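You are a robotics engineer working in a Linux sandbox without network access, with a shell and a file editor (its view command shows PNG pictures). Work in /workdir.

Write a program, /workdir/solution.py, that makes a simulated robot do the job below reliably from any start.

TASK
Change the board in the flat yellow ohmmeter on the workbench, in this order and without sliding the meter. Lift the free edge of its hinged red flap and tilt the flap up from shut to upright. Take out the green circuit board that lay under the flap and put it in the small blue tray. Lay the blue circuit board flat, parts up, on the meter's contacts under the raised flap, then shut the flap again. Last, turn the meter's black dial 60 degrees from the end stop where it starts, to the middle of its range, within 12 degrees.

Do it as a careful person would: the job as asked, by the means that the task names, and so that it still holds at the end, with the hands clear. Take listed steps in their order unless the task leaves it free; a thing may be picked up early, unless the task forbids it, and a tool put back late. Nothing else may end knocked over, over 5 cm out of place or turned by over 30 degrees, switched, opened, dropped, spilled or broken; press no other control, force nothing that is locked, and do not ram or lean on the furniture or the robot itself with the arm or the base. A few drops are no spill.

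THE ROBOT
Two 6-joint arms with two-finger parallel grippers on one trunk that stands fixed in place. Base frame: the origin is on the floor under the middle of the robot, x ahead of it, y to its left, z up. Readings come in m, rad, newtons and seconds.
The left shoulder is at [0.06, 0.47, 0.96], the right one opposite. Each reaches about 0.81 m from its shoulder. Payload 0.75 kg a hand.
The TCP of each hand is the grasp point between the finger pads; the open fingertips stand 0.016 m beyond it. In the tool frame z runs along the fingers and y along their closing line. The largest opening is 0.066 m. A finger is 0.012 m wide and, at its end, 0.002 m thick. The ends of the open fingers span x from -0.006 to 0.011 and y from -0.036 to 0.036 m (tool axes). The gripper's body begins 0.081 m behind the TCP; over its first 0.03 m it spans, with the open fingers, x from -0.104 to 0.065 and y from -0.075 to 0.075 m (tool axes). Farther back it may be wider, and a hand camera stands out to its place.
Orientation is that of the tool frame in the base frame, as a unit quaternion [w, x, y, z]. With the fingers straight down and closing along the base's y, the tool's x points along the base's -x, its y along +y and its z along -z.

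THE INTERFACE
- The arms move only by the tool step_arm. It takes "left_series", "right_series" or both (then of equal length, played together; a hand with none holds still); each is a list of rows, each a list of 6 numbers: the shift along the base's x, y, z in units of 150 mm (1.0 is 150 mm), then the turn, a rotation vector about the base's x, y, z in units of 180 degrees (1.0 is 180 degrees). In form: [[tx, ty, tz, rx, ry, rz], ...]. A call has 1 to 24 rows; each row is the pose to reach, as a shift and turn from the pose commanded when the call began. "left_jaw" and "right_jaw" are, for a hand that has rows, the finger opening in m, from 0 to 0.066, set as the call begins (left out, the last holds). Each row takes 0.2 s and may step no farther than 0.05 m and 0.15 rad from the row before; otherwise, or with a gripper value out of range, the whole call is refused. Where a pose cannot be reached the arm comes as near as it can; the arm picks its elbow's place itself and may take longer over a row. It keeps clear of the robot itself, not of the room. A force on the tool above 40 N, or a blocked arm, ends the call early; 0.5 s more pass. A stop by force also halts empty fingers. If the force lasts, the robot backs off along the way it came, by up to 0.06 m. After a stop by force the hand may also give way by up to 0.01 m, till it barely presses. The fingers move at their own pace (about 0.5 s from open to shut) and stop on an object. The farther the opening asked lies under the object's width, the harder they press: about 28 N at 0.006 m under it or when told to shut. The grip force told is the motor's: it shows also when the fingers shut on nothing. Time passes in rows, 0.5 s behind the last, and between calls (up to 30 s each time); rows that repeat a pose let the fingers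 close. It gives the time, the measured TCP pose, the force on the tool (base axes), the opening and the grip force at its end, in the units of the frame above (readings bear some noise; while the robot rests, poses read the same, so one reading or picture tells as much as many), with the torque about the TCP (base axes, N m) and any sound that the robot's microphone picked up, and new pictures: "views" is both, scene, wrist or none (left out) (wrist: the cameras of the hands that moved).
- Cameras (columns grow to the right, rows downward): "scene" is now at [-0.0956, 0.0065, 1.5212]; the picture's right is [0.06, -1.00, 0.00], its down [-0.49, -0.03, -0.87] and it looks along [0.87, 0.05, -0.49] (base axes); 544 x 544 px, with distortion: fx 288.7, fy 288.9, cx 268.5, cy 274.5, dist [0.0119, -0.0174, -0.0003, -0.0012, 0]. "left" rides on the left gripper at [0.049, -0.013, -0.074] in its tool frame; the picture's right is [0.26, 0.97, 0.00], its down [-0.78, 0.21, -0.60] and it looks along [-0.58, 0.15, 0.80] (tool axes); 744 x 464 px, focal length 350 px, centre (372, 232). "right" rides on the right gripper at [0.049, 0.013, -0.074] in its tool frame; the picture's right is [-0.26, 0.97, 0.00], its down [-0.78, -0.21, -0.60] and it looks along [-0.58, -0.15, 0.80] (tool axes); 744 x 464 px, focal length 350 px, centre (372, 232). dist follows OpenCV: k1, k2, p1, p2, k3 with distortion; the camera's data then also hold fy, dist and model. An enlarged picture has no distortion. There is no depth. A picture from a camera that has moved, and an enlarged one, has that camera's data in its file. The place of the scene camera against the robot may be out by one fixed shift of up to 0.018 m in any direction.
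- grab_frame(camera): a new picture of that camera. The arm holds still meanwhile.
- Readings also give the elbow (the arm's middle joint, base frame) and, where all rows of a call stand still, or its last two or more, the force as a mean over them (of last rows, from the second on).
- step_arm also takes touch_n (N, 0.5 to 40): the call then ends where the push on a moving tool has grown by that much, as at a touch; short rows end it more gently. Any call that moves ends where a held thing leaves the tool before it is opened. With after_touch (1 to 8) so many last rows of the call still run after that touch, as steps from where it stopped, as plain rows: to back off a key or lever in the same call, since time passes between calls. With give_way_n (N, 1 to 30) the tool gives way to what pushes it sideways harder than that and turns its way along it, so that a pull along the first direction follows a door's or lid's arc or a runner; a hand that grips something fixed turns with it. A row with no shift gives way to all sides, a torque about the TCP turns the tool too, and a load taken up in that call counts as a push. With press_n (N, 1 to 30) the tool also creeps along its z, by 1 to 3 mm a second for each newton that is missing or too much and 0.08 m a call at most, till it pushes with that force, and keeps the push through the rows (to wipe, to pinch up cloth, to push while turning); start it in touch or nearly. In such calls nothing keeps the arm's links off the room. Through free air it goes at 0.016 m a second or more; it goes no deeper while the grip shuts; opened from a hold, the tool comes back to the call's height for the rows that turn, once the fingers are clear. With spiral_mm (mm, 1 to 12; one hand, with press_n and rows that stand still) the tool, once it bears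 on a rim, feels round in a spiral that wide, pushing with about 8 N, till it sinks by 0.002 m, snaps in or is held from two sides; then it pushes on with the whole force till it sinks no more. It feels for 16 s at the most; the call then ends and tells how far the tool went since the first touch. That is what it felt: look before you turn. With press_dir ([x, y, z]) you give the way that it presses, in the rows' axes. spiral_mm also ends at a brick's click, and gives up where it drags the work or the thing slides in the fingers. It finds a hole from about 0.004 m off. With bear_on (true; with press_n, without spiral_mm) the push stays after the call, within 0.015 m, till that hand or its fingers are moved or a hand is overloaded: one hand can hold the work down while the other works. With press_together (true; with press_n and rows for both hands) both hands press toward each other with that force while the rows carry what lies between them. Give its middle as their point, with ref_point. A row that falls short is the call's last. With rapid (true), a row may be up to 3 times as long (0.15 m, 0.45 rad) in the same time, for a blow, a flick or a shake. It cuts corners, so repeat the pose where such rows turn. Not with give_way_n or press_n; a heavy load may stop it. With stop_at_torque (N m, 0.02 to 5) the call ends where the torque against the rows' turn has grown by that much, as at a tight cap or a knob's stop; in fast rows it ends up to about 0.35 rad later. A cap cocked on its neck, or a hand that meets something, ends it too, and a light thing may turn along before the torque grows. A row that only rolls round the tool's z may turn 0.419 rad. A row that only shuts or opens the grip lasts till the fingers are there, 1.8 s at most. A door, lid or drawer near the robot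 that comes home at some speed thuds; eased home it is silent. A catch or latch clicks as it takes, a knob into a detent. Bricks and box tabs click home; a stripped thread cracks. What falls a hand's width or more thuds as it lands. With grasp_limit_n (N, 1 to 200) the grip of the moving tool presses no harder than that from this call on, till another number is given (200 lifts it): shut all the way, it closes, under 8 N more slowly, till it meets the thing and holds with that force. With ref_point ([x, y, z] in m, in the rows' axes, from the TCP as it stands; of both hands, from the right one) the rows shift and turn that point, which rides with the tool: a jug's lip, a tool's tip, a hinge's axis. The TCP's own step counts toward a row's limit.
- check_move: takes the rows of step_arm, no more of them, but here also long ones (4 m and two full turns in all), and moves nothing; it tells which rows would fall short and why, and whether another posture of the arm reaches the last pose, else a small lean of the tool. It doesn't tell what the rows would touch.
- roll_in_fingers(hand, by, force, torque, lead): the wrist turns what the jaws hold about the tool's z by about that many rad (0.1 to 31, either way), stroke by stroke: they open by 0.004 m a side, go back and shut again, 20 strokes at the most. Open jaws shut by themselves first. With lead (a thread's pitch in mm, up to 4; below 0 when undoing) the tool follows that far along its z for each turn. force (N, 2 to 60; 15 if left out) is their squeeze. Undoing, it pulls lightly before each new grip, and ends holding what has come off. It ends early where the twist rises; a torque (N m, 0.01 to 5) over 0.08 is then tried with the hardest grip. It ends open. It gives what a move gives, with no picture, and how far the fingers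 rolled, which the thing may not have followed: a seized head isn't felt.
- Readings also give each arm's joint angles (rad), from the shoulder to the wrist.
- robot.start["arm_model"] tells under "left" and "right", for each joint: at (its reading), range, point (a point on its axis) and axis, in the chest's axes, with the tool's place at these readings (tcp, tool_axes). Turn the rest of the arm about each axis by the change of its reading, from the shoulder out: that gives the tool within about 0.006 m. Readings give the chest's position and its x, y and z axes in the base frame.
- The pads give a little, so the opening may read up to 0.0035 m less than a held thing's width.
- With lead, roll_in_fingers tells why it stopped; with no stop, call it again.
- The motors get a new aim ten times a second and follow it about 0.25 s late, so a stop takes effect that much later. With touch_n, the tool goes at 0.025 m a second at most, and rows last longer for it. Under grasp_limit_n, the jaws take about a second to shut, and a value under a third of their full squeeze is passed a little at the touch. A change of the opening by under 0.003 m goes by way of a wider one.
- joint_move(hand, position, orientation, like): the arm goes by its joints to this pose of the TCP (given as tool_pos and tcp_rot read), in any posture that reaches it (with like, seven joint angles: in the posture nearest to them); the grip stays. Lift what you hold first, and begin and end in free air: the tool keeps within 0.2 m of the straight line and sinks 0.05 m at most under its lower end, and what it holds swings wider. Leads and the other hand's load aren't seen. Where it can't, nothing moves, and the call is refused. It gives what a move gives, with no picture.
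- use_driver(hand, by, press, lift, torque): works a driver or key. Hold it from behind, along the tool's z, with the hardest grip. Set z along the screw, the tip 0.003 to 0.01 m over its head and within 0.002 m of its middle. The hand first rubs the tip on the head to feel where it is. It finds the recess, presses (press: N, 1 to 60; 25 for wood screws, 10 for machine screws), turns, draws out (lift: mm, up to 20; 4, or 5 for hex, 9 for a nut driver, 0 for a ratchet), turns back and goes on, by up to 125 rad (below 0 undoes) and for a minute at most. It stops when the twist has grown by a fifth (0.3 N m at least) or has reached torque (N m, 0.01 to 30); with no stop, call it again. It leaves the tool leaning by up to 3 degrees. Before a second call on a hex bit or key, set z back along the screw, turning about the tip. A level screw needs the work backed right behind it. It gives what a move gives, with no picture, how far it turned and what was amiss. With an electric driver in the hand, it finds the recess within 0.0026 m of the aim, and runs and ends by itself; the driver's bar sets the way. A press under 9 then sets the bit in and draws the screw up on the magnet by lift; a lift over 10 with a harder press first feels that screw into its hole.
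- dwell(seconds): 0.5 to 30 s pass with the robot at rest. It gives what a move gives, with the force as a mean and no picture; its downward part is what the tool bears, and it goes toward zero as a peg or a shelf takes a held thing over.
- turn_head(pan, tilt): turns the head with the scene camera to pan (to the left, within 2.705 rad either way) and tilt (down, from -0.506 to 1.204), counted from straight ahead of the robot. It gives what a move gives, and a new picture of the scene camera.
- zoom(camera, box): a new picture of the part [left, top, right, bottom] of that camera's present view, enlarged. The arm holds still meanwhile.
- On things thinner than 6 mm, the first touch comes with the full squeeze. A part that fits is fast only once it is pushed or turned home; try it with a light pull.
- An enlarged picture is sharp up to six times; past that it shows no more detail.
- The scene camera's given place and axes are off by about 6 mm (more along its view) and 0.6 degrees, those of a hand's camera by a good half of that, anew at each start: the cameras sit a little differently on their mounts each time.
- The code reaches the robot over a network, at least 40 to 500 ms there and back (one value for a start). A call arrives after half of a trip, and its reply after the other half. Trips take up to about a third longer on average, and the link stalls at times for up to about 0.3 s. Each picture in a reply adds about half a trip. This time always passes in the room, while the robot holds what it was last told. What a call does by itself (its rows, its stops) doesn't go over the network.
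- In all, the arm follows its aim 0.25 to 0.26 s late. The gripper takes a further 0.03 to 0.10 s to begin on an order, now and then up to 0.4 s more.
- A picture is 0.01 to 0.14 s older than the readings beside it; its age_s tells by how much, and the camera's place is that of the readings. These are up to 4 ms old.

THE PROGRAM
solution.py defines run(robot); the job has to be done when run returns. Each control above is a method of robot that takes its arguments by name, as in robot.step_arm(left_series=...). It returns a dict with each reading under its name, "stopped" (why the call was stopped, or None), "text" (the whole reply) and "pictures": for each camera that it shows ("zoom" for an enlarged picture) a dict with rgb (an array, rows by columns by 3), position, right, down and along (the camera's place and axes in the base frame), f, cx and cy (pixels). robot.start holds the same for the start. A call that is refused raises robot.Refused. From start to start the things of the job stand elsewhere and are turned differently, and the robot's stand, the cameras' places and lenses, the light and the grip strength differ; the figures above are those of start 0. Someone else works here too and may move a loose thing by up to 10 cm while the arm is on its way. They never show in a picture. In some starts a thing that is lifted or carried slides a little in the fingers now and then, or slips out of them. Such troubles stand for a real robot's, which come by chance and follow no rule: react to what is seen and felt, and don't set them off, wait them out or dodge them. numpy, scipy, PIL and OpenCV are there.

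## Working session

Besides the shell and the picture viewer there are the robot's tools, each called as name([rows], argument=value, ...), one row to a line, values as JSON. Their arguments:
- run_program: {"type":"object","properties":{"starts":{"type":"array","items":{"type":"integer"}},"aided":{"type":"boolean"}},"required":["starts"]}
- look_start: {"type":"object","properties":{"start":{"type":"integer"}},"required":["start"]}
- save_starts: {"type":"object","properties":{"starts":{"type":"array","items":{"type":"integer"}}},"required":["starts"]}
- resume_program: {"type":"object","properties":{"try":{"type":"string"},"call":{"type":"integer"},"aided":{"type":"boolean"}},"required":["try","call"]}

Start 0 reads:
clock: 0.0
left_tool_pos: [0.2825, 0.068, 1.0735]
left_tcp_rot: [-0.003, 0.001, 1.0, 0.005]
left_contact_force: [0.5, -0.1, 1.3]
left_moment: [-0.02, -0.03, -0.03]
left_opening: 0.0662
left_grasp_force: 0.0
left_joint angles: [1.065, 0.384, 0.0, 0.993, 0.0, 1.775, 1.063]
left_elbow: [0.1426, 0.324, 1.2193]
right_tool_pos: [0.3033, -0.1833, 1.1063]
right_tcp_rot: [-0.003, -0.001, 1.0, -0.004]
right_contact_force: [0.2, -0.2, 0.6]
right_moment: [-0.01, 0.02, -0.01]
right_opening: 0.0662
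right_grasp_force: 0.1
right_joint angles: [0.867, 0.077, 0.0, 1.321, 0.0, 1.752, 0.866]
right_elbow: [0.1128, -0.4066, 1.2559]
chest position: [0.0, 0.0001, 0.96]
chest axes: [[1.0, 0.0, 0.0], [0.0, 1.0, 0.0], [0.0, 0.0, 1.0]]
head pan, tilt: [0.058, 0.51]
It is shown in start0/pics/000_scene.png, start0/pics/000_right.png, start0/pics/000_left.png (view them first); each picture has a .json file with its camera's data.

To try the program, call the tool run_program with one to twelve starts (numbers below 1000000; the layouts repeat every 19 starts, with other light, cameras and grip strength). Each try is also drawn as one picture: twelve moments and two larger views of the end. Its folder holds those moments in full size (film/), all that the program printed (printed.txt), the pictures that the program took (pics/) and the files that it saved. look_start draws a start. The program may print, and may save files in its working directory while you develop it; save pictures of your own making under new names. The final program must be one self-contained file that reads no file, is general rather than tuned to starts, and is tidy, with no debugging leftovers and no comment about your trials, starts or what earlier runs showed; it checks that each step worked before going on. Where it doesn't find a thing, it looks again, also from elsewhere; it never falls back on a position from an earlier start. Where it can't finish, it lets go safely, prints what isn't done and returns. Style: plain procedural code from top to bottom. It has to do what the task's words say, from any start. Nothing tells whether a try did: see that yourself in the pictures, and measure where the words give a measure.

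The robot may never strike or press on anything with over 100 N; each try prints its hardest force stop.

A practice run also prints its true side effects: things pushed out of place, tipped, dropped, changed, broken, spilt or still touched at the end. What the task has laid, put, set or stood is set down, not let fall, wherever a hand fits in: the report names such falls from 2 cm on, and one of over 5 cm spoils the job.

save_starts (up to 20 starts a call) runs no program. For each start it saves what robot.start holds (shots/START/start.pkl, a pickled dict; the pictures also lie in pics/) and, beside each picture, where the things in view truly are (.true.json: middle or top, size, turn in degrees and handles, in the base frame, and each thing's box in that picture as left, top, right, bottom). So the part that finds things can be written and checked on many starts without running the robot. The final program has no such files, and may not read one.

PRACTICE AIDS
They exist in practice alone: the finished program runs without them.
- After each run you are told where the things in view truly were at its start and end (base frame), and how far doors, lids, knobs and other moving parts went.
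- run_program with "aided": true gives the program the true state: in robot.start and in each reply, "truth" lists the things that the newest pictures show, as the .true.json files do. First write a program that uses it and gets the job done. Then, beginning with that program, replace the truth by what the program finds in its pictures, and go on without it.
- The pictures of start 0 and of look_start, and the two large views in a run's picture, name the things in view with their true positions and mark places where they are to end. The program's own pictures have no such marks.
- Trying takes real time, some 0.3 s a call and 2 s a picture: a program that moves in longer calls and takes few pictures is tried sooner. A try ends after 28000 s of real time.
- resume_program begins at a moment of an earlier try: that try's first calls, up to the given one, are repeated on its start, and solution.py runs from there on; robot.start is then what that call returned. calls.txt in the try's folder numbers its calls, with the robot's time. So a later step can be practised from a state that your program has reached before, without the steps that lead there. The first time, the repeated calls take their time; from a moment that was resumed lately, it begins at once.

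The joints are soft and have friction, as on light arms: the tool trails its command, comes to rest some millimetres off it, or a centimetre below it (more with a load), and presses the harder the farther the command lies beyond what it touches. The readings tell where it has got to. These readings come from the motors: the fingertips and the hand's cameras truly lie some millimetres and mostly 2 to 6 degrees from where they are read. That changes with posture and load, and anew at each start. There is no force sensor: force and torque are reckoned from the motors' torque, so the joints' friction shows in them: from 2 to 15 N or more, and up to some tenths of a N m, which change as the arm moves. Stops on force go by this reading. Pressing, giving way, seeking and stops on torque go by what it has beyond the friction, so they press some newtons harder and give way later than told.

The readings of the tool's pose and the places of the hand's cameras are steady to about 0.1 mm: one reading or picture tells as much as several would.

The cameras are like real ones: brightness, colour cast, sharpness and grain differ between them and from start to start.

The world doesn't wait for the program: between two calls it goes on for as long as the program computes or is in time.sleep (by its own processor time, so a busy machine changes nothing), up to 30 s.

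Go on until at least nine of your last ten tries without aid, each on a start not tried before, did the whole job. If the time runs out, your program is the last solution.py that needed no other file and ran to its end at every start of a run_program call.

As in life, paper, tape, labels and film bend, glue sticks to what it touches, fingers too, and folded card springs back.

```bash
cd /workdir; ls -laR . | head -50; cat start0/pics/*.json; nproc; python3 -V; python3 -c "import cv2, scipy, numpy; print(cv2.__version__, scipy.__version__, numpy.__version__)"
```

```text
.:
total 16
drwxr-xr-x  4 agent agent 4096 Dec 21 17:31 .
drwxr-xr-x 22 root  root  4096 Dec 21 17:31 ..
drwxr-xr-x  2 agent agent 4096 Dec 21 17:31 pics
drwxr-xr-x  3 agent agent 4096 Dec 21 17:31 start0

./pics:
total 8
drwxr-xr-x 2 agent agent 4096 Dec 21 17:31 .
drwxr-xr-x 4 agent agent 4096 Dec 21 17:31 ..

./start0:
total 12
drwxr-xr-x 3 agent agent 4096 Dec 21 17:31 .
drwxr-xr-x 4 agent agent 4096 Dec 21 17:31 ..
drwxr-xr-x 2 agent agent 4096 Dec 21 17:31 pics

./start0/pics:
total 1260
drwxr-xr-x 2 agent agent   4096 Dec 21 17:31 .
drwxr-xr-x 3 agent agent   4096 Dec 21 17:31 ..
-rw-r--r-- 1 agent agent    198 Jan  1  1970 000_left.json
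-rw-r--r-- 1 agent agent 441890 Jan  1  1970 000_left.png
-rw-r--r-- 1 agent agent    201 Jan  1  1970 000_right.json
-rw-r--r-- 1 agent agent 432262 Jan  1  1970 000_right.png
-rw-r--r-- 1 agent agent    279 Jan  1  1970 000_scene.json
-rw-r--r-- 1 agent agent 390839 Jan  1  1970 000_scene.png
{"position": [0.2344, 0.0542, 1.1471], "right": [-0.2551, 0.9669, 0.0113], "down": [0.7794, 0.1987, 0.5943], "along": [0.5723, 0.1604, -0.8043], "f": 350.2, "cx": 372.0, "cy": 232.0, "age_s": 0.087}{"position": [0.2553, -0.1692, 1.1797], "right": [0.2539, 0.9671, -0.0081], "down": [0.7791, -0.1996, 0.5943], "along": [0.5731, -0.1572, -0.8043], "f": 350.2, "cx": 372.0, "cy": 232.0, "age_s": 0.083}{"position": [-0.0956, 0.0065, 1.5212], "right": [0.0581, -0.9983, 0.0], "down": [-0.4877, -0.0284, -0.8725], "along": [0.8711, 0.0507, -0.4885], "f": 288.7, "cx": 268.5, "cy": 274.5, "fy": 288.9, "dist": [0.0119, -0.0174, -0.0003, -0.0012, 0], "model": "radial", "age_s": 0.094}2
Python 3.13.15
4.12.0 1.16.1 2.3.5
```

View /workdir/start0/pics/000_scene.png

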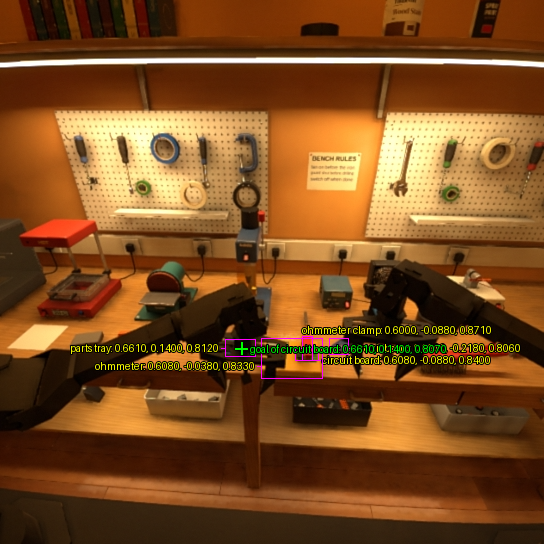

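View /workdir/start0/pics/000_right.png

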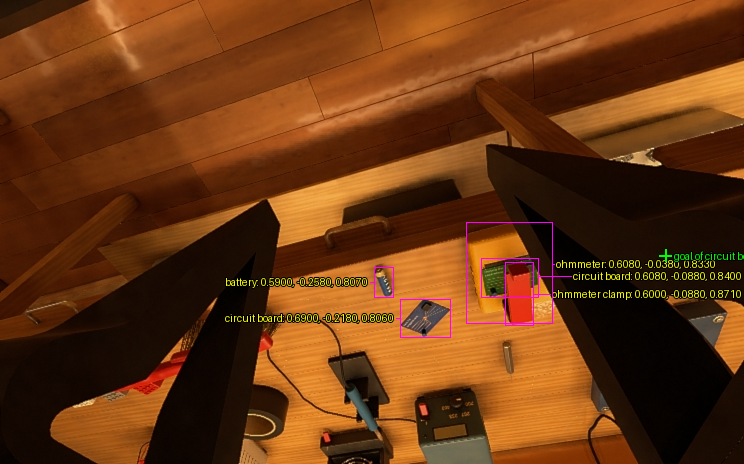

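View /workdir/start0/pics/000_left.png

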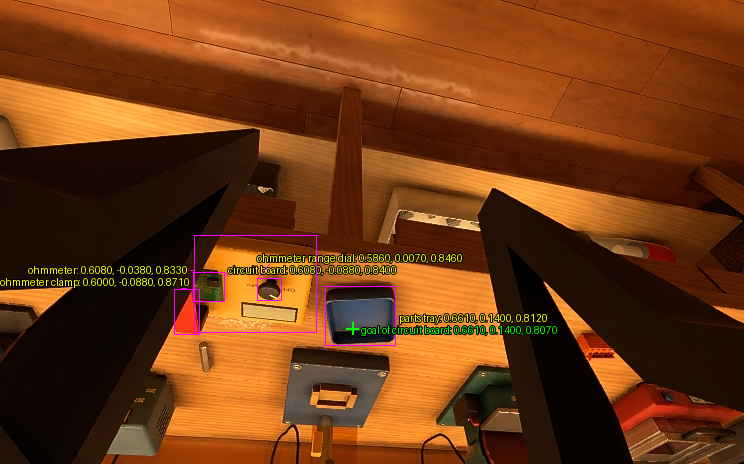

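save_starts(starts=[0,1,2,3,4,5,6,7,8,9,10,11,12,13,14,15,16,17,18])

```text
shots/0: start.pkl, pics/000_scene.true.json, pics/000_right.true.json, pics/000_left.true.json
shots/1: start.pkl, pics/000_scene.true.json, pics/000_right.true.json, pics/000_left.true.json
shots/2: start.pkl, pics/000_scene.true.json, pics/000_right.true.json, pics/000_left.true.json
shots/3: start.pkl, pics/000_scene.true.json, pics/000_right.true.json, pics/000_left.true.json
shots/4: start.pkl, pics/000_scene.true.json, pics/000_right.true.json, pics/000_left.true.json
shots/5: start.pkl, pics/000_scene.true.json, pics/000_right.true.json, pics/000_left.true.json
shots/6: start.pkl, pics/000_scene.true.json, pics/000_right.true.json, pics/000_left.true.json
shots/7: start.pkl, pics/000_scene.true.json, pics/000_right.true.json, pics/000_left.true.json
shots/8: start.pkl, pics/000_scene.true.json, pics/000_right.true.json, pics/000_left.true.json
shots/9: start.pkl, pics/000_scene.true.json, pics/000_right.true.json, pics/000_left.true.json
shots/10: start.pkl, pics/000_scene.true.json, pics/000_right.true.json, pics/000_left.true.json
shots/11: start.pkl, pics/000_scene.true.json, pics/000_right.true.json, pics/000_left.true.json
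shots/12: start.pkl, pics/000_scene.true.json, pics/000_right.true.json, pics/000_left.true.json
shots/13: start.pkl, pics/000_scene.true.json, pics/000_right.true.json, pics/000_left.true.json
shots/14: start.pkl, pics/000_scene.true.json, pics/000_right.true.json, pics/000_left.true.json
shots/15: start.pkl, pics/000_scene.true.json, pics/000_right.true.json, pics/000_left.true.json
shots/16: start.pkl, pics/000_scene.true.json, pics/000_right.true.json, pics/000_left.true.json
shots/17: start.pkl, pics/000_scene.true.json, pics/000_right.true.json, pics/000_left.true.json
shots/18: start.pkl, pics/000_scene.true.json, pics/000_right.true.json, pics/000_left.true.json
```

```bash
cd /workdir; ls shots/0 shots/0/pics; cat shots/0/pics/*.true.json; python3 -c "
import pickle,numpy as np
s=pickle.load(open('shots/0/start.pkl','rb'))
def sh(d,i=0):
    for k,v in d.items():
        if isinstance(v,dict): print(' '*i+k); sh(v,i+2)
        elif isinstance(v,np.ndarray) and v.size>30: print(' '*i+k,v.shape,v.dtype)
        else: print(' '*i+k,repr(v))
sh(s)
"
```

```text
shots/0:
pics
start.pkl

shots/0/pics:
000_left.json
000_left.png
000_left.true.json
000_right.json
000_right.png
000_right.true.json
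000_scene.json
000_scene.png
000_scene.true.json
{"time_s": 0.0, "things": [{"name": "ohmmeter clamp", "centre": [0.6, -0.088, 0.871], "handles": [[0.558, -0.088, 0.88]], "moves": "turns", "axis": [0.0, 1.0, 0.0], "pivot": [0.656, -0.088, 0.87], "now": -0.0, "shut_open": [0.0, 100.0], "box": [174, 289, 199, 334]}, {"name": "circuit board", "centre": [0.608, -0.088, 0.84], "size": [0.07, 0.05, 0.013], "yaw": 90.0, "tilt": 0, "foot_top_z": [0.834, 0.847], "box": [193, 272, 224, 301]}, {"name": "parts tray", "centre": [0.661, 0.14, 0.812], "size": [0.11, 0.1, 0.025], "yaw": -165.0, "tilt": 0, "foot_top_z": [0.8, 0.825], "box": [325, 286, 395, 345]}, {"name": "circuit board", "centre": [0.69, -0.218, 0.806], "size": [0.07, 0.05, 0.013], "yaw": 134.0, "tilt": 0, "foot_top_z": [0.8, 0.813]}, {"name": "ohmmeter range dial", "centre": [0.586, 0.007, 0.846], "handles": [[0.586, 0.007, 0.849]], "moves": "turns", "axis": [0.0, 0.0, -1.0], "pivot": [0.586, 0.007, 0.832], "now": -0.0, "shut_open": [0.0, 120.0], "box": [257, 278, 281, 300]}, {"name": "battery", "centre": [0.59, -0.258, 0.807], "size": [0.05, 0.014, 0.014], "yaw": 180.0, "tilt": 0, "foot_top_z": [0.8, 0.814]}, {"name": "ohmmeter", "centre": [0.608, -0.038, 0.833], "size": [0.19, 0.14, 0.066], "yaw": -90.0, "tilt": 0, "foot_top_z": [0.8, 0.866], "box": [194, 235, 316, 332]}]}{"time_s": 0.0, "things": [{"name": "ohmmeter clamp", "centre": [0.6, -0.088, 0.871], "handles": [[0.558, -0.088, 0.88]], "moves": "turns", "axis": [0.0, 1.0, 0.0], "pivot": [0.656, -0.088, 0.87], "now": -0.0, "shut_open": [0.0, 100.0], "box": [505, 262, 533, 325]}, {"name": "circuit board", "centre": [0.608, -0.088, 0.84], "size": [0.07, 0.05, 0.013], "yaw": 90.0, "tilt": 0, "foot_top_z": [0.834, 0.847], "box": [481, 258, 538, 297]}, {"name": "parts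 tray", "centre": [0.661, 0.14, 0.812], "size": [0.11, 0.1, 0.025], "yaw": -165.0, "tilt": 0, "foot_top_z": [0.8, 0.825]}, {"name": "circuit board", "centre": [0.69, -0.218, 0.806], "size": [0.07, 0.05, 0.013], "yaw": 134.0, "tilt": 0, "foot_top_z": [0.8, 0.813], "box": [400, 299, 450, 337]}, {"name": "ohmmeter range dial", "centre": [0.586, 0.007, 0.846], "handles": [[0.586, 0.007, 0.849]], "moves": "turns", "axis": [0.0, 0.0, -1.0], "pivot": [0.586, 0.007, 0.832], "now": -0.0, "shut_open": [0.0, 120.0]}, {"name": "battery", "centre": [0.59, -0.258, 0.807], "size": [0.05, 0.014, 0.014], "yaw": 180.0, "tilt": 0, "foot_top_z": [0.8, 0.814], "box": [374, 267, 393, 297]}, {"name": "ohmmeter", "centre": [0.608, -0.038, 0.833], "size": [0.19, 0.14, 0.066], "yaw": -90.0, "tilt": 0, "foot_top_z": [0.8, 0.866], "box": [466, 222, 552, 323]}]}{"time_s": 0.0, "things": [{"name": "ohmmeter clamp", "centre": [0.6, -0.088, 0.871], "handles": [[0.558, -0.088, 0.88]], "moves": "turns", "axis": [0.0, 1.0, 0.0], "pivot": [0.656, -0.088, 0.87], "now": -0.0, "shut_open": [0.0, 100.0], "box": [302, 336, 312, 360]}, {"name": "circuit board", "centre": [0.608, -0.088, 0.84], "size": [0.07, 0.05, 0.013], "yaw": 90.0, "tilt": 0, "foot_top_z": [0.834, 0.847], "box": [295, 348, 318, 360]}, {"name": "parts tray", "centre": [0.661, 0.14, 0.812], "size": [0.11, 0.1, 0.025], "yaw": -165.0, "tilt": 0, "foot_top_z": [0.8, 0.825], "box": [225, 339, 255, 356]}, {"name": "circuit board", "centre": [0.69, -0.218, 0.806], "size": [0.07, 0.05, 0.013], "yaw": 134.0, "tilt": 0, "foot_top_z": [0.8, 0.813], "box": [329, 338, 348, 354]}, {"name": "ohmmeter range dial", "centre": [0.586, 0.007, 0.846], "handles": [[0.586, 0.007, 0.849]], "moves": "turns", "axis": [0.0, 0.0, -1.0], "pivot": [0.586, 0.007, 0.832], "now":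 -0.0, "shut_open": [0.0, 120.0]}, {"name": "battery", "centre": [0.59, -0.258, 0.807], "size": [0.05, 0.014, 0.014], "yaw": 180.0, "tilt": 0, "foot_top_z": [0.8, 0.814]}, {"name": "ohmmeter", "centre": [0.608, -0.038, 0.833], "size": [0.19, 0.14, 0.066], "yaw": -90.0, "tilt": 0, "foot_top_z": [0.8, 0.866], "box": [261, 338, 322, 378]}]}stopped None
text 'clock: 0.0\nleft_tool_pos: [0.2825, 0.068, 1.0735]\nleft_tcp_rot: [-0.003, 0.001, 1.0, 0.005]\nleft_contact_force: [0.5, -0.1, 1.3]\nleft_moment: [-0.02, -0.03, -0.03]\nleft_opening: 0.0662\nleft_grasp_force: 0.0\nleft_joint angles: [1.065, 0.384, 0.0, 0.993, 0.0, 1.775, 1.063]\nleft_elbow: [0.1426, 0.324, 1.2193]\nright_tool_pos: [0.3033, -0.1833, 1.1063]\nright_tcp_rot: [-0.003, -0.001, 1.0, -0.004]\nright_contact_force: [0.2, -0.2, 0.6]\nright_moment: [-0.01, 0.02, -0.01]\nright_opening: 0.0662\nright_grasp_force: 0.1\nright_joint angles: [0.867, 0.077, 0.0, 1.321, 0.0, 1.752, 0.866]\nright_elbow: [0.1128, -0.4066, 1.2559]\nchest position: [0.0, 0.0001, 0.96]\nchest axes: [[1.0, 0.0, 0.0], [0.0, 1.0, 0.0], [0.0, 0.0, 1.0]]\nhead pan, tilt: [0.058, 0.51]'
clock 0.0
left_tool_pos [0.2825, 0.068, 1.0735]
left_tcp_rot [-0.003, 0.001, 1.0, 0.005]
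left_contact_force [0.5, -0.1, 1.3]
left_moment [-0.02, -0.03, -0.03]
left_opening 0.0662
left_grasp_force 0.0
left_joint angles [1.065, 0.384, 0.0, 0.993, 0.0, 1.775, 1.063]
left_elbow [0.1426, 0.324, 1.2193]
right_tool_pos [0.3033, -0.1833, 1.1063]
right_tcp_rot [-0.003, -0.001, 1.0, -0.004]
right_contact_force [0.2, -0.2, 0.6]
right_moment [-0.01, 0.02, -0.01]
right_opening 0.0662
right_grasp_force 0.1
right_joint angles [0.867, 0.077, 0.0, 1.321, 0.0, 1.752, 0.866]
right_elbow [0.1128, -0.4066, 1.2559]
chest position [0.0, 0.0001, 0.96]
chest axes [[1.0, 0.0, 0.0], [0.0, 1.0, 0.0], [0.0, 0.0, 1.0]]
head pan, tilt [0.058, 0.51]
pictures
  scene
    position array([-0.0956,  0.0065,  1.5212])
    right array([ 0.0581, -0.9983,  0.    ])
    down array([-0.4877, -0.0284, -0.8725])
    along array([ 0.8711,  0.0507, -0.4885])
    f 288.7
    cx 268.5
    cy 274.5
    fy 288.9
    dist array([ 0.0119, -0.0174, -0.0003, -0.0012,  0.    ])
    model 'radial'
    age_s 0.094
    rgb (544, 544, 3) uint8
  right
    position array([ 0.2553, -0.1692,  1.1797])
    right array([ 0.2539,  0.9671, -0.0081])
    down array([ 0.7791, -0.1996,  0.5943])
    along array([ 0.5731, -0.1572, -0.8043])
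    f 350.2
    cx 372.0
    cy 232.0
    age_s 0.083
    rgb (464, 744, 3) uint8
  left
    position array([0.2344, 0.0542, 1.1471])
    right array([-0.2551,  0.9669,  0.0113])
    down array([0.7794, 0.1987, 0.5943])
    along array([ 0.5723,  0.1604, -0.8043])
    f 350.2
    cx 372.0
    cy 232.0
    age_s 0.087
    rgb (464, 744, 3) uint8
arm_model
  left
    at [1.06552, 0.38432, 0.0, 0.99397, 0.0007, 1.77535, 1.06343]
    range [[-3.05433, 3.05433], [-1.81514, 1.22173], [0.0, 0.0], [0.03491, 3.10669], [-3.05433, 3.05433], [-1.8326, 2.19911], [-3.05433, 3.05433]]
    point [[0.06, 0.47, -0.048], [0.06, 0.47, 0.0], [0.06, 0.47, 0.0], [0.1412, 0.3233, 0.2558], [0.2362, 0.1515, 0.2941], [0.2837, 0.0656, 0.3132], [0.283, 0.0667, 0.2085]]
    axis [[0.0, 0.0, -1.0], [0.875, 0.4841, 0.0], [0.0, 0.0, 0.0], [0.875, 0.4841, 0.0], [-0.4751, 0.8588, -0.1914], [0.8751, 0.484, -0.0006], [0.0063, -0.0101, 0.9999]]
    slides [False, False, False, False, False, False, False]
    tcp [0.2825, 0.0677, 0.1135]
    tool_axes [[-1.0, 0.0014, 0.0055], [0.0015, 0.9999, 0.0101], [-0.0055, 0.0101, -0.9999]]
  right
    at [0.86743, 0.07627, 0.0, 1.32174, 0.00017, 1.75266, 0.86516]
    range [[-3.05433, 3.05433], [-1.81514, 1.22173], [0.0, 0.0], [0.03491, 3.10669], [-3.05433, 3.05433], [-1.8326, 2.19911], [-3.05433, 3.05433]]
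    point [[0.06, -0.47, -0.0481], [0.06, -0.47, 0.0], [0.06, -0.47, 0.0], [0.1132, -0.4073, 0.2946], [0.2406, -0.257, 0.329], [0.3043, -0.1819, 0.3462], [0.3037, -0.1826, 0.2414]]
    axis [[0.0, 0.0, 1.0], [-0.7627, 0.6468, 0.0], [0.0, 0.0, 0.0], [-0.7627, 0.6468, 0.0], [0.6372, 0.7513, 0.1719], [-0.7627, 0.6468, 0.0002], [-0.006, -0.0068, -1.0]]
    slides [False, False, False, False, False, False, False]
    tcp [0.3032, -0.1832, 0.1464]
    tool_axes [[-1.0, -0.0015, 0.0052], [-0.0015, 1.0, -0.0068], [-0.0052, -0.0068, -1.0]]
```

```bash
cd /workdir; python3 -c "
import json,pickle
for i in range(19):
    t=json.load(open(f'shots/{i}/pics/000_scene.true.json'))['things']
    s=pickle.load(open(f'shots/{i}/start.pkl','rb'))
    print('---',i,s['left_tool_pos'],s['right_tool_pos'],s['head pan, tilt'],s['chest position'],s['pictures']['scene']['position'], s['pictures']['scene']['f'], s['pictures']['left']['f'])
    for x in sorted(t,key=lambda x:x['name']):
        print('  ',{k:v for k,v in x.items() if k not in('box','moves','tilt')})
"
```

```text
--- 0 [0.2825, 0.068, 1.0735] [0.3033, -0.1833, 1.1063] [0.058, 0.51] [0.0, 0.0001, 0.96] [-0.0956  0.0065  1.5212] 288.7 350.2
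   {'name': 'battery', 'centre': [0.59, -0.258, 0.807], 'size': [0.05, 0.014, 0.014], 'yaw': 180.0, 'foot_top_z': [0.8, 0.814]}
   {'name': 'circuit board', 'centre': [0.608, -0.088, 0.84], 'size': [0.07, 0.05, 0.013], 'yaw': 90.0, 'foot_top_z': [0.834, 0.847]}
   {'name': 'circuit board', 'centre': [0.69, -0.218, 0.806], 'size': [0.07, 0.05, 0.013], 'yaw': 134.0, 'foot_top_z': [0.8, 0.813]}
   {'name': 'ohmmeter', 'centre': [0.608, -0.038, 0.833], 'size': [0.19, 0.14, 0.066], 'yaw': -90.0, 'foot_top_z': [0.8, 0.866]}
   {'name': 'ohmmeter clamp', 'centre': [0.6, -0.088, 0.871], 'handles': [[0.558, -0.088, 0.88]], 'axis': [0.0, 1.0, 0.0], 'pivot': [0.656, -0.088, 0.87], 'now': -0.0, 'shut_open': [0.0, 100.0]}
   {'name': 'ohmmeter range dial', 'centre': [0.586, 0.007, 0.846], 'handles': [[0.586, 0.007, 0.849]], 'axis': [0.0, 0.0, -1.0], 'pivot': [0.586, 0.007, 0.832], 'now': -0.0, 'shut_open': [0.0, 120.0]}
   {'name': 'parts tray', 'centre': [0.661, 0.14, 0.812], 'size': [0.11, 0.1, 0.025], 'yaw': -165.0, 'foot_top_z': [0.8, 0.825]}
--- 1 [0.294, 0.3832, 1.1613] [0.3957, -0.4695, 1.0369] [0.949, 0.873] [0.0, 0.0001, 0.96] [-0.1531  0.0751  1.4839] 265.2 350.2
   {'name': 'battery', 'centre': [0.515, 0.39, 0.807], 'size': [0.05, 0.014, 0.014], 'yaw': -135.0, 'foot_top_z': [0.8, 0.814]}
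   {'name': 'circuit board', 'centre': [0.407, 0.523, 0.84], 'size': [0.07, 0.05, 0.013], 'yaw': 135.0, 'foot_top_z': [0.834, 0.847]}
   {'name': 'circuit board', 'centre': [0.579, 0.518, 0.806], 'size': [0.07, 0.05, 0.013], 'yaw': -72.0, 'foot_top_z': [0.8, 0.813]}
   {'name': 'ohmmeter', 'centre': [0.372, 0.559, 0.833], 'size': [0.19, 0.14, 0.066], 'yaw': -45.0, 'foot_top_z': [0.8, 0.866]}
   {'name': 'ohmmeter clamp', 'centre': [0.402, 0.518, 0.871], 'handles': [[0.372, 0.488, 0.88]], 'axis': [-0.71, 0.71, 0.0], 'pivot': [0.441, 0.557, 0.87], 'now': -0.0, 'shut_open': [0.0, 100.0]}
   {'name': 'ohmmeter contacts', 'top': [0.407, 0.523, 0.834], 'size': [0.056, 0.056], 'yaw': -45.0}
   {'name': 'ohmmeter range dial', 'centre': [0.325, 0.575, 0.846], 'handles': [[0.325, 0.575, 0.849]], 'axis': [0.0, 0.0, -1.0], 'pivot': [0.325, 0.575, 0.832], 'now': -0.0, 'shut_open': [0.0, 120.0]}
   {'name': 'parts tray', 'centre': [0.183, 0.733, 0.812], 'size': [0.11, 0.1, 0.025], 'yaw': 48.0, 'foot_top_z': [0.8, 0.825]}
--- 2 [0.2752, 0.0916, 1.074] [0.2467, -0.6623, 1.1154] [0.194, 0.691] [0.0002, 0.0002, 0.9599] [-0.1052  0.0199  1.5018] 253.3 350.2
   {'name': 'circuit board', 'centre': [0.608, -0.063, 0.84], 'size': [0.07, 0.05, 0.013], 'yaw': 90.0, 'foot_top_z': [0.834, 0.847]}
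   {'name': 'circuit board', 'centre': [0.696, -0.166, 0.806], 'size': [0.07, 0.05, 0.013], 'yaw': -24.0, 'foot_top_z': [0.8, 0.813]}
   {'name': 'ohmmeter', 'centre': [0.608, -0.013, 0.833], 'size': [0.19, 0.14, 0.066], 'yaw': -90.0, 'foot_top_z': [0.8, 0.866]}
   {'name': 'ohmmeter clamp', 'centre': [0.6, -0.063, 0.871], 'handles': [[0.558, -0.063, 0.88]], 'axis': [0.0, 1.0, 0.0], 'pivot': [0.656, -0.063, 0.87], 'now': -0.0, 'shut_open': [0.0, 100.0]}
   {'name': 'ohmmeter contacts', 'top': [0.608, -0.063, 0.834], 'size': [0.056, 0.056], 'yaw': -90.0}
   {'name': 'ohmmeter range dial', 'centre': [0.586, 0.032, 0.846], 'handles': [[0.586, 0.032, 0.849]], 'axis': [0.0, 0.0, -1.0], 'pivot': [0.586, 0.032, 0.832], 'now': -0.0, 'shut_open': [0.0, 120.0]}
   {'name': 'parts tray', 'centre': [0.664, 0.188, 0.812], 'size': [0.11, 0.1, 0.025], 'yaw': -152.0, 'foot_top_z': [0.8, 0.825]}
--- 3 [0.277, 0.0847, 1.0739] [0.3358, -0.2497, 1.1057] [0.084, 0.637] [0.0001, 0.0002, 0.9598] [-0.1009  0.0088  1.5074] 253.1 350.2
   {'name': 'battery', 'centre': [0.59, -0.305, 0.807], 'size': [0.05, 0.014, 0.014], 'yaw': -180.0, 'foot_top_z': [0.8, 0.814]}
   {'name': 'circuit board', 'centre': [0.608, -0.135, 0.84], 'size': [0.07, 0.05, 0.013], 'yaw': 90.0, 'foot_top_z': [0.834, 0.847]}
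   {'name': 'circuit board', 'centre': [0.725, -0.237, 0.806], 'size': [0.07, 0.05, 0.013], 'yaw': 168.0, 'foot_top_z': [0.8, 0.813]}
   {'name': 'ohmmeter', 'centre': [0.608, -0.085, 0.833], 'size': [0.19, 0.14, 0.066], 'yaw': -90.0, 'foot_top_z': [0.8, 0.866]}
   {'name': 'ohmmeter clamp', 'centre': [0.6, -0.135, 0.871], 'handles': [[0.558, -0.135, 0.88]], 'axis': [0.0, 1.0, 0.0], 'pivot': [0.656, -0.135, 0.87], 'now': -0.0, 'shut_open': [0.0, 100.0]}
   {'name': 'ohmmeter range dial', 'centre': [0.586, -0.04, 0.846], 'handles': [[0.586, -0.04, 0.849]], 'axis': [0.0, 0.0, -1.0], 'pivot': [0.586, -0.04, 0.832], 'now': -0.0, 'shut_open': [0.0, 120.0]}
   {'name': 'parts tray', 'centre': [0.624, 0.131, 0.812], 'size': [0.11, 0.1, 0.025], 'yaw': 136.0, 'foot_top_z': [0.8, 0.825]}
--- 4 [0.2738, 0.0964, 1.0742] [0.2624, -0.1237, 1.0749] [-0.096, 0.562] [-0.0001, 0.0001, 0.96] [-0.0978 -0.0106  1.5155] 273.1 350.2
   {'name': 'battery', 'centre': [0.59, -0.21, 0.807], 'size': [0.05, 0.014, 0.014], 'yaw': -180.0, 'foot_top_z': [0.8, 0.814]}
   {'name': 'circuit board', 'centre': [0.608, -0.04, 0.84], 'size': [0.07, 0.05, 0.013], 'yaw': 90.0, 'foot_top_z': [0.834, 0.847]}
   {'name': 'circuit board', 'centre': [0.7, -0.15, 0.806], 'size': [0.07, 0.05, 0.013], 'yaw': 83.0, 'foot_top_z': [0.8, 0.813]}
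   {'name': 'ohmmeter', 'centre': [0.608, 0.01, 0.833], 'size': [0.19, 0.14, 0.066], 'yaw': -90.0, 'foot_top_z': [0.8, 0.866]}
   {'name': 'ohmmeter clamp', 'centre': [0.6, -0.04, 0.871], 'handles': [[0.558, -0.04, 0.88]], 'axis': [0.0, 1.0, 0.0], 'pivot': [0.656, -0.04, 0.87], 'now': -0.0, 'shut_open': [0.0, 100.0]}
   {'name': 'ohmmeter range dial', 'centre': [0.586, 0.055, 0.846], 'handles': [[0.586, 0.055, 0.849]], 'axis': [0.0, 0.0, -1.0], 'pivot': [0.586, 0.055, 0.832], 'now': -0.0, 'shut_open': [0.0, 120.0]}
   {'name': 'parts tray', 'centre': [0.686, 0.218, 0.812], 'size': [0.11, 0.1, 0.025], 'yaw': 162.0, 'foot_top_z': [0.8, 0.825]}
--- 5 [0.2755, 0.0905, 1.0742] [0.3071, -0.1767, 1.0747] [-0.061, 0.686] [-0.0002, -0.0, 0.96] [-0.1033 -0.0063  1.5021] 268.4 350.2
   {'name': 'battery', 'centre': [0.59, -0.244, 0.807], 'size': [0.05, 0.014, 0.014], 'yaw': -180.0, 'foot_top_z': [0.8, 0.814]}
   {'name': 'circuit board', 'centre': [0.608, -0.074, 0.84], 'size': [0.07, 0.05, 0.013], 'yaw': 90.0, 'foot_top_z': [0.834, 0.847]}
   {'name': 'circuit board', 'centre': [0.698, -0.229, 0.806], 'size': [0.07, 0.05, 0.013], 'yaw': 12.0, 'foot_top_z': [0.8, 0.813]}
   {'name': 'ohmmeter', 'centre': [0.608, -0.024, 0.833], 'size': [0.19, 0.14, 0.066], 'yaw': -90.0, 'foot_top_z': [0.8, 0.866]}
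   {'name': 'ohmmeter clamp', 'centre': [0.6, -0.074, 0.871], 'handles': [[0.558, -0.074, 0.88]], 'axis': [0.0, 1.0, 0.0], 'pivot': [0.656, -0.074, 0.87], 'now': -0.0, 'shut_open': [0.0, 100.0]}
   {'name': 'ohmmeter range dial', 'centre': [0.586, 0.021, 0.846], 'handles': [[0.586, 0.021, 0.849]], 'axis': [0.0, 0.0, -1.0], 'pivot': [0.586, 0.021, 0.832], 'now': -0.0, 'shut_open': [0.0, 120.0]}
   {'name': 'parts tray', 'centre': [0.646, 0.19, 0.812], 'size': [0.11, 0.1, 0.025], 'yaw': -76.0, 'foot_top_z': [0.8, 0.825]}
--- 6 [0.282, 0.0681, 1.094] [0.3041, -0.1825, 1.1101] [-0.052, 0.822] [0.0001, -0.0, 0.96] [-0.1113 -0.0051  1.4886] 293.0 350.2
   {'name': 'battery', 'centre': [0.59, -0.281, 0.807], 'size': [0.05, 0.014, 0.014], 'yaw': -180.0, 'foot_top_z': [0.8, 0.814]}
   {'name': 'circuit board', 'centre': [0.608, -0.111, 0.84], 'size': [0.07, 0.05, 0.013], 'yaw': 90.0, 'foot_top_z': [0.834, 0.847]}
   {'name': 'circuit board', 'centre': [0.686, -0.233, 0.806], 'size': [0.07, 0.05, 0.013], 'yaw': -115.0, 'foot_top_z': [0.8, 0.813]}
   {'name': 'ohmmeter', 'centre': [0.608, -0.061, 0.833], 'size': [0.19, 0.14, 0.066], 'yaw': -90.0, 'foot_top_z': [0.8, 0.866]}
   {'name': 'ohmmeter clamp', 'centre': [0.6, -0.111, 0.871], 'handles': [[0.558, -0.111, 0.88]], 'axis': [0.0, 1.0, 0.0], 'pivot': [0.656, -0.111, 0.87], 'now': -0.0, 'shut_open': [0.0, 100.0]}
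   {'name': 'ohmmeter range dial', 'centre': [0.586, -0.016, 0.846], 'handles': [[0.586, -0.016, 0.849]], 'axis': [0.0, 0.0, -1.0], 'pivot': [0.586, -0.016, 0.832], 'now': -0.0, 'shut_open': [0.0, 120.0]}
   {'name': 'parts tray', 'centre': [0.659, 0.231, 0.812], 'size': [0.11, 0.1, 0.025], 'yaw': 52.0, 'foot_top_z': [0.8, 0.825]}
--- 7 [0.2766, 0.0891, 1.1133] [0.2631, -0.1223, 1.0938] [-0.059, 0.785] [-0.0, 0.0, 0.96] [-0.1089 -0.0058  1.4923] 300.1 350.2
   {'name': 'battery', 'centre': [0.59, -0.215, 0.807], 'size': [0.05, 0.014, 0.014], 'yaw': 180.0, 'foot_top_z': [0.8, 0.814]}
   {'name': 'circuit board', 'centre': [0.608, -0.045, 0.84], 'size': [0.07, 0.05, 0.013], 'yaw': 90.0, 'foot_top_z': [0.834, 0.847]}
   {'name': 'circuit board', 'centre': [0.579, -0.165, 0.806], 'size': [0.07, 0.05, 0.013], 'yaw': 3.0, 'foot_top_z': [0.8, 0.813]}
   {'name': 'ohmmeter clamp', 'centre': [0.6, -0.045, 0.871], 'handles': [[0.558, -0.045, 0.88]], 'axis': [0.0, 1.0, 0.0], 'pivot': [0.656, -0.045, 0.87], 'now': -0.0, 'shut_open': [0.0, 100.0]}
   {'name': 'ohmmeter range dial', 'centre': [0.586, 0.05, 0.846], 'handles': [[0.586, 0.05, 0.849]], 'axis': [0.0, 0.0, -1.0], 'pivot': [0.586, 0.05, 0.832], 'now': -0.0, 'shut_open': [0.0, 120.0]}
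   {'name': 'parts tray', 'centre': [0.588, 0.208, 0.812], 'size': [0.11, 0.1, 0.025], 'yaw': 90.0, 'foot_top_z': [0.8, 0.825]}
--- 8 [0.2881, 0.0351, 1.0724] [0.2783, -0.7618, 1.0617] [0.052, 0.574] [-0.0001, -0.0001, 0.96] [-0.098   0.0057  1.5142] 260.0 350.2
   {'name': 'circuit board', 'centre': [0.645, -0.16, 0.84], 'size': [0.07, 0.05, 0.013], 'yaw': 90.0, 'foot_top_z': [0.834, 0.847]}
   {'name': 'circuit board', 'centre': [0.592, -0.279, 0.806], 'size': [0.07, 0.05, 0.013], 'yaw': 173.0, 'foot_top_z': [0.8, 0.813]}
   {'name': 'hand brush', 'centre': [0.615, -0.68, 0.839], 'size': [0.284, 0.036, 0.078], 'yaw': 93.0, 'foot_top_z': [0.8, 0.878], 'handles': [[0.62, -0.765, 0.863]]}
   {'name': 'ohmmeter clamp', 'centre': [0.637, -0.16, 0.871], 'handles': [[0.595, -0.16, 0.88]], 'axis': [0.0, 1.0, 0.0], 'pivot': [0.693, -0.16, 0.87], 'now': -0.0, 'shut_open': [0.0, 100.0]}
   {'name': 'ohmmeter range dial', 'centre': [0.623, -0.065, 0.846], 'handles': [[0.623, -0.065, 0.849]], 'axis': [0.0, 0.0, -1.0], 'pivot': [0.623, -0.065, 0.832], 'now': -0.0, 'shut_open': [0.0, 120.0]}
   {'name': 'parts tray', 'centre': [0.614, 0.212, 0.812], 'size': [0.11, 0.1, 0.025], 'yaw': 24.0, 'foot_top_z': [0.8, 0.825]}
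--- 9 [0.2824, 0.0667, 1.0732] [0.3313, -0.2558, 1.0756] [0.117, 0.667] [0.0002, 0.0001, 0.96] [-0.1027  0.0121  1.5043] 263.0 350.2
   {'name': 'battery', 'centre': [0.59, -0.312, 0.807], 'size': [0.05, 0.014, 0.014], 'yaw': 180.0, 'foot_top_z': [0.8, 0.814]}
   {'name': 'circuit board', 'centre': [0.608, -0.142, 0.84], 'size': [0.07, 0.05, 0.013], 'yaw': 90.0, 'foot_top_z': [0.834, 0.847]}
   {'name': 'circuit board', 'centre': [0.61, -0.243, 0.806], 'size': [0.07, 0.05, 0.013], 'yaw': 118.0, 'foot_top_z': [0.8, 0.813]}
   {'name': 'ohmmeter', 'centre': [0.608, -0.092, 0.833], 'size': [0.19, 0.14, 0.066], 'yaw': -90.0, 'foot_top_z': [0.8, 0.866]}
   {'name': 'ohmmeter clamp', 'centre': [0.6, -0.142, 0.871], 'handles': [[0.558, -0.142, 0.88]], 'axis': [0.0, 1.0, 0.0], 'pivot': [0.656, -0.142, 0.87], 'now': -0.0, 'shut_open': [0.0, 100.0]}
   {'name': 'ohmmeter range dial', 'centre': [0.586, -0.047, 0.846], 'handles': [[0.586, -0.047, 0.849]], 'axis': [0.0, 0.0, -1.0], 'pivot': [0.586, -0.047, 0.832], 'now': -0.0, 'shut_open': [0.0, 120.0]}
   {'name': 'parts tray', 'centre': [0.6, 0.095, 0.812], 'size': [0.11, 0.1, 0.025], 'yaw': -171.0, 'foot_top_z': [0.8, 0.825]}
--- 10 [0.2836, 0.0624, 1.0734] [0.3461, -0.2349, 1.075] [-0.258, 0.571] [0.0001, 0.0, 0.9599] [-0.1013 -0.0279  1.5145] 255.4 350.2
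   {'name': 'battery', 'centre': [0.59, -0.275, 0.807], 'size': [0.05, 0.014, 0.014], 'yaw': -180.0, 'foot_top_z': [0.8, 0.814]}
   {'name': 'circuit board', 'centre': [0.608, -0.105, 0.84], 'size': [0.07, 0.05, 0.013], 'yaw': 90.0, 'foot_top_z': [0.834, 0.847]}
   {'name': 'circuit board', 'centre': [0.664, -0.273, 0.806], 'size': [0.07, 0.05, 0.013], 'yaw': 104.0, 'foot_top_z': [0.8, 0.813]}
   {'name': 'ohmmeter', 'centre': [0.608, -0.055, 0.833], 'size': [0.19, 0.14, 0.066], 'yaw': -90.0, 'foot_top_z': [0.8, 0.866]}
   {'name': 'ohmmeter clamp', 'centre': [0.6, -0.105, 0.871], 'handles': [[0.558, -0.105, 0.88]], 'axis': [0.0, 1.0, 0.0], 'pivot': [0.656, -0.105, 0.87], 'now': -0.0, 'shut_open': [0.0, 100.0]}
   {'name': 'ohmmeter range dial', 'centre': [0.586, -0.01, 0.846], 'handles': [[0.586, -0.01, 0.849]], 'axis': [0.0, 0.0, -1.0], 'pivot': [0.586, -0.01, 0.832], 'now': -0.0, 'shut_open': [0.0, 120.0]}
   {'name': 'parts tray', 'centre': [0.641, 0.141, 0.812], 'size': [0.11, 0.1, 0.025], 'yaw': -93.0, 'foot_top_z': [0.8, 0.825]}
--- 11 [0.2742, 0.0944, 1.0947] [0.296, -0.7477, 1.0619] [-0.031, 0.648] [0.0002, 0.0001, 0.9599] [-0.1012 -0.0034  1.5063] 297.3 350.2
   {'name': 'circuit board', 'centre': [0.608, -0.105, 0.84], 'size': [0.07, 0.05, 0.013], 'yaw': 90.0, 'foot_top_z': [0.834, 0.847]}
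   {'name': 'circuit board', 'centre': [0.675, -0.249, 0.806], 'size': [0.07, 0.05, 0.013], 'yaw': 108.0, 'foot_top_z': [0.8, 0.813]}
   {'name': 'hand brush', 'centre': [0.615, -0.68, 0.839], 'size': [0.284, 0.036, 0.078], 'yaw': 93.0, 'foot_top_z': [0.8, 0.878], 'handles': [[0.62, -0.765, 0.863]]}
   {'name': 'ohmmeter clamp', 'centre': [0.6, -0.105, 0.871], 'handles': [[0.558, -0.105, 0.88]], 'axis': [0.0, 1.0, 0.0], 'pivot': [0.656, -0.105, 0.87], 'now': -0.0, 'shut_open': [0.0, 100.0]}
   {'name': 'ohmmeter range dial', 'centre': [0.586, -0.01, 0.846], 'handles': [[0.586, -0.01, 0.849]], 'axis': [0.0, 0.0, -1.0], 'pivot': [0.586, -0.01, 0.832], 'now': -0.0, 'shut_open': [0.0, 120.0]}
   {'name': 'parts tray', 'centre': [0.604, 0.2, 0.812], 'size': [0.11, 0.1, 0.025], 'yaw': 59.0, 'foot_top_z': [0.8, 0.825]}
--- 12 [0.2814, 0.0723, 1.0733] [0.3038, -0.1828, 1.0745] [-0.072, 0.572] [-0.0, 0.0, 0.9599] [-0.098  -0.0078  1.5143] 282.1 350.2
   {'name': 'battery', 'centre': [0.617, -0.33, 0.807], 'size': [0.05, 0.014, 0.014], 'yaw': -180.0, 'foot_top_z': [0.8, 0.814]}
   {'name': 'circuit board', 'centre': [0.635, -0.16, 0.84], 'size': [0.07, 0.05, 0.013], 'yaw': 90.0, 'foot_top_z': [0.834, 0.847]}
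   {'name': 'circuit board', 'centre': [0.696, -0.276, 0.806], 'size': [0.07, 0.05, 0.013], 'yaw': 103.0, 'foot_top_z': [0.8, 0.813]}
   {'name': 'ohmmeter', 'centre': [0.635, -0.11, 0.833], 'size': [0.19, 0.14, 0.066], 'yaw': -90.0, 'foot_top_z': [0.8, 0.866]}
   {'name': 'ohmmeter clamp', 'centre': [0.627, -0.16, 0.871], 'handles': [[0.585, -0.16, 0.88]], 'axis': [0.0, 1.0, 0.0], 'pivot': [0.683, -0.16, 0.87], 'now': -0.0, 'shut_open': [0.0, 100.0]}
   {'name': 'ohmmeter range dial', 'centre': [0.613, -0.065, 0.846], 'handles': [[0.613, -0.065, 0.849]], 'axis': [0.0, 0.0, -1.0], 'pivot': [0.613, -0.065, 0.832], 'now': -0.0, 'shut_open': [0.0, 120.0]}
   {'name': 'parts tray', 'centre': [0.612, 0.22, 0.812], 'size': [0.11, 0.1, 0.025], 'yaw': -177.0, 'foot_top_z': [0.8, 0.825]}
--- 13 [0.285, 0.0558, 1.0728] [0.2992, -0.1896, 1.1064] [-0.265, 0.656] [-0.0001, 0.0001, 0.96] [-0.1052 -0.0277  1.5053] 252.9 350.2
   {'name': 'circuit board', 'centre': [0.639, -0.16, 0.84], 'size': [0.07, 0.05, 0.013], 'yaw': 90.0, 'foot_top_z': [0.834, 0.847]}
   {'name': 'circuit board', 'centre': [0.635, -0.271, 0.806], 'size': [0.07, 0.05, 0.013], 'yaw': 1.0, 'foot_top_z': [0.8, 0.813]}
   {'name': 'ohmmeter clamp', 'centre': [0.631, -0.16, 0.871], 'handles': [[0.589, -0.16, 0.88]], 'axis': [0.0, 1.0, 0.0], 'pivot': [0.687, -0.16, 0.87], 'now': -0.0, 'shut_open': [0.0, 100.0]}
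   {'name': 'ohmmeter range dial', 'centre': [0.617, -0.065, 0.846], 'handles': [[0.617, -0.065, 0.849]], 'axis': [0.0, 0.0, -1.0], 'pivot': [0.617, -0.065, 0.832], 'now': -0.0, 'shut_open': [0.0, 120.0]}
   {'name': 'parts tray', 'centre': [0.615, 0.114, 0.812], 'size': [0.11, 0.1, 0.025], 'yaw': 173.0, 'foot_top_z': [0.8, 0.825]}
--- 14 [0.2775, 0.0844, 1.0737] [0.3432, -0.2396, 1.101] [-0.082, 0.632] [-0.0001, -0.0001, 0.96] [-0.1007 -0.0087  1.508 ] 288.9 350.2
   {'name': 'battery', 'centre': [0.59, -0.299, 0.807], 'size': [0.05, 0.014, 0.014], 'yaw': 180.0, 'foot_top_z': [0.8, 0.814]}
   {'name': 'circuit board', 'centre': [0.608, -0.129, 0.84], 'size': [0.07, 0.05, 0.013], 'yaw': 90.0, 'foot_top_z': [0.834, 0.847]}
   {'name': 'circuit board', 'centre': [0.652, -0.236, 0.806], 'size': [0.07, 0.05, 0.013], 'yaw': 0.0, 'foot_top_z': [0.8, 0.813]}
   {'name': 'ohmmeter', 'centre': [0.608, -0.079, 0.833], 'size': [0.19, 0.14, 0.066], 'yaw': -90.0, 'foot_top_z': [0.8, 0.866]}
   {'name': 'ohmmeter clamp', 'centre': [0.6, -0.129, 0.871], 'handles': [[0.558, -0.129, 0.88]], 'axis': [0.0, 1.0, 0.0], 'pivot': [0.656, -0.129, 0.87], 'now': -0.0, 'shut_open': [0.0, 100.0]}
   {'name': 'ohmmeter contacts', 'top': [0.608, -0.129, 0.834], 'size': [0.056, 0.056], 'yaw': -90.0}
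   {'name': 'ohmmeter range dial', 'centre': [0.586, -0.034, 0.846], 'handles': [[0.586, -0.034, 0.849]], 'axis': [0.0, 0.0, -1.0], 'pivot': [0.586, -0.034, 0.832], 'now': -0.0, 'shut_open': [0.0, 120.0]}
   {'name': 'parts tray', 'centre': [0.596, 0.098, 0.812], 'size': [0.11, 0.1, 0.025], 'yaw': 93.0, 'foot_top_z': [0.8, 0.825]}
--- 15 [0.2868, 0.0456, 1.0732] [0.3315, -0.2555, 1.1175] [-0.049, 0.866] [0.0, -0.0001, 0.96] [-0.1142 -0.0046  1.4845] 253.3 350.2
   {'name': 'battery', 'centre': [0.59, -0.354, 0.807], 'size': [0.05, 0.014, 0.014], 'yaw': -180.0, 'foot_top_z': [0.8, 0.814]}
   {'name': 'circuit board', 'centre': [0.608, -0.185, 0.84], 'size': [0.07, 0.05, 0.013], 'yaw': 90.0, 'foot_top_z': [0.834, 0.847]}
   {'name': 'circuit board', 'centre': [0.725, -0.268, 0.806], 'size': [0.07, 0.05, 0.013], 'yaw': -86.0, 'foot_top_z': [0.8, 0.813]}
   {'name': 'ohmmeter', 'centre': [0.608, -0.135, 0.833], 'size': [0.19, 0.14, 0.066], 'yaw': -90.0, 'foot_top_z': [0.8, 0.866]}
   {'name': 'ohmmeter clamp', 'centre': [0.6, -0.185, 0.871], 'handles': [[0.558, -0.185, 0.88]], 'axis': [0.0, 1.0, 0.0], 'pivot': [0.656, -0.185, 0.87], 'now': -0.0, 'shut_open': [0.0, 100.0]}
   {'name': 'ohmmeter range dial', 'centre': [0.586, -0.09, 0.846], 'handles': [[0.586, -0.09, 0.849]], 'axis': [0.0, 0.0, -1.0], 'pivot': [0.586, -0.09, 0.832], 'now': -0.0, 'shut_open': [0.0, 120.0]}
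   {'name': 'parts tray', 'centre': [0.677, 0.149, 0.812], 'size': [0.11, 0.1, 0.025], 'yaw': -174.0, 'foot_top_z': [0.8, 0.825]}
--- 16 [0.286, 0.0522, 1.0731] [0.3057, -0.1792, 1.1061] [-0.171, 0.773] [0.0, 0.0001, 0.9599] [-0.1094 -0.0168  1.4935] 287.2 350.2
   {'name': 'battery', 'centre': [0.59, -0.313, 0.807], 'size': [0.05, 0.014, 0.014], 'yaw': 180.0, 'foot_top_z': [0.8, 0.814]}
   {'name': 'circuit board', 'centre': [0.608, -0.143, 0.84], 'size': [0.07, 0.05, 0.013], 'yaw': 90.0, 'foot_top_z': [0.834, 0.847]}
   {'name': 'circuit board', 'centre': [0.68, -0.289, 0.806], 'size': [0.07, 0.05, 0.013], 'yaw': 170.0, 'foot_top_z': [0.8, 0.813]}
   {'name': 'ohmmeter', 'centre': [0.608, -0.093, 0.833], 'size': [0.19, 0.14, 0.066], 'yaw': -90.0, 'foot_top_z': [0.8, 0.866]}
   {'name': 'ohmmeter clamp', 'centre': [0.6, -0.143, 0.871], 'handles': [[0.558, -0.143, 0.88]], 'axis': [0.0, 1.0, 0.0], 'pivot': [0.656, -0.143, 0.87], 'now': -0.0, 'shut_open': [0.0, 100.0]}
   {'name': 'ohmmeter range dial', 'centre': [0.586, -0.048, 0.846], 'handles': [[0.586, -0.048, 0.849]], 'axis': [0.0, 0.0, -1.0], 'pivot': [0.586, -0.048, 0.832], 'now': -0.0, 'shut_open': [0.0, 120.0]}
   {'name': 'parts tray', 'centre': [0.615, 0.086, 0.812], 'size': [0.11, 0.1, 0.025], 'yaw': 20.0, 'foot_top_z': [0.8, 0.825]}
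--- 17 [0.2774, 0.0869, 1.0741] [0.3128, -0.1672, 1.075] [-0.161, 0.824] [0.0002, -0.0003, 0.96] [-0.1126 -0.0153  1.4884] 293.4 350.2
   {'name': 'battery', 'centre': [0.59, -0.281, 0.807], 'size': [0.05, 0.014, 0.014], 'yaw': 180.0, 'foot_top_z': [0.8, 0.814]}
   {'name': 'circuit board', 'centre': [0.608, -0.112, 0.84], 'size': [0.07, 0.05, 0.013], 'yaw': 90.0, 'foot_top_z': [0.834, 0.847]}
   {'name': 'circuit board', 'centre': [0.691, -0.209, 0.806], 'size': [0.07, 0.05, 0.013], 'yaw': 13.0, 'foot_top_z': [0.8, 0.813]}
   {'name': 'ohmmeter', 'centre': [0.608, -0.062, 0.833], 'size': [0.19, 0.14, 0.066], 'yaw': -90.0, 'foot_top_z': [0.8, 0.866]}
   {'name': 'ohmmeter clamp', 'centre': [0.6, -0.112, 0.871], 'handles': [[0.558, -0.112, 0.88]], 'axis': [0.0, 1.0, 0.0], 'pivot': [0.656, -0.112, 0.87], 'now': -0.0, 'shut_open': [0.0, 100.0]}
   {'name': 'ohmmeter range dial', 'centre': [0.586, -0.017, 0.846], 'handles': [[0.586, -0.017, 0.849]], 'axis': [0.0, 0.0, -1.0], 'pivot': [0.586, -0.017, 0.832], 'now': -0.0, 'shut_open': [0.0, 120.0]}
   {'name': 'parts tray', 'centre': [0.659, 0.113, 0.812], 'size': [0.11, 0.1, 0.025], 'yaw': -90.0, 'foot_top_z': [0.8, 0.825]}
--- 18 [0.2872, 0.0414, 1.0933] [0.3087, -0.1729, 1.0748] [-0.143, 0.546] [0.0001, 0.0, 0.9599] [-0.0978 -0.0158  1.5172] 256.9 350.2
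   {'name': 'circuit board', 'centre': [0.668, -0.16, 0.84], 'size': [0.07, 0.05, 0.013], 'yaw': 90.0, 'foot_top_z': [0.834, 0.847]}
   {'name': 'circuit board', 'centre': [0.642, -0.261, 0.806], 'size': [0.07, 0.05, 0.013], 'yaw': 103.0, 'foot_top_z': [0.8, 0.813]}
   {'name': 'ohmmeter', 'centre': [0.668, -0.11, 0.833], 'size': [0.19, 0.14, 0.066], 'yaw': -90.0, 'foot_top_z': [0.8, 0.866]}
   {'name': 'ohmmeter clamp', 'centre': [0.66, -0.16, 0.871], 'handles': [[0.618, -0.16, 0.88]], 'axis': [0.0, 1.0, 0.0], 'pivot': [0.716, -0.16, 0.87], 'now': -0.0, 'shut_open': [0.0, 100.0]}
   {'name': 'ohmmeter range dial', 'centre': [0.646, -0.065, 0.846], 'handles': [[0.646, -0.065, 0.849]], 'axis': [0.0, 0.0, -1.0], 'pivot': [0.646, -0.065, 0.832], 'now': -0.0, 'shut_open': [0.0, 120.0]}
   {'name': 'parts tray', 'centre': [0.685, 0.185, 0.812], 'size': [0.11, 0.1, 0.025], 'yaw': 25.0, 'foot_top_z': [0.8, 0.825]}
```

```bash
cd /workdir; python3 -c "
from PIL import Image
for k in range(2):
    im=Image.new('RGB',(544*3,544*3))
    for j in range(9):
        im.paste(Image.open(f'shots/{1+k*9+j}/pics/000_scene.png'),(544*(j%3),544*(j//3)))
    im.save(f'/tmp/m{k}.png')
"
```

```text
(no output)
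```

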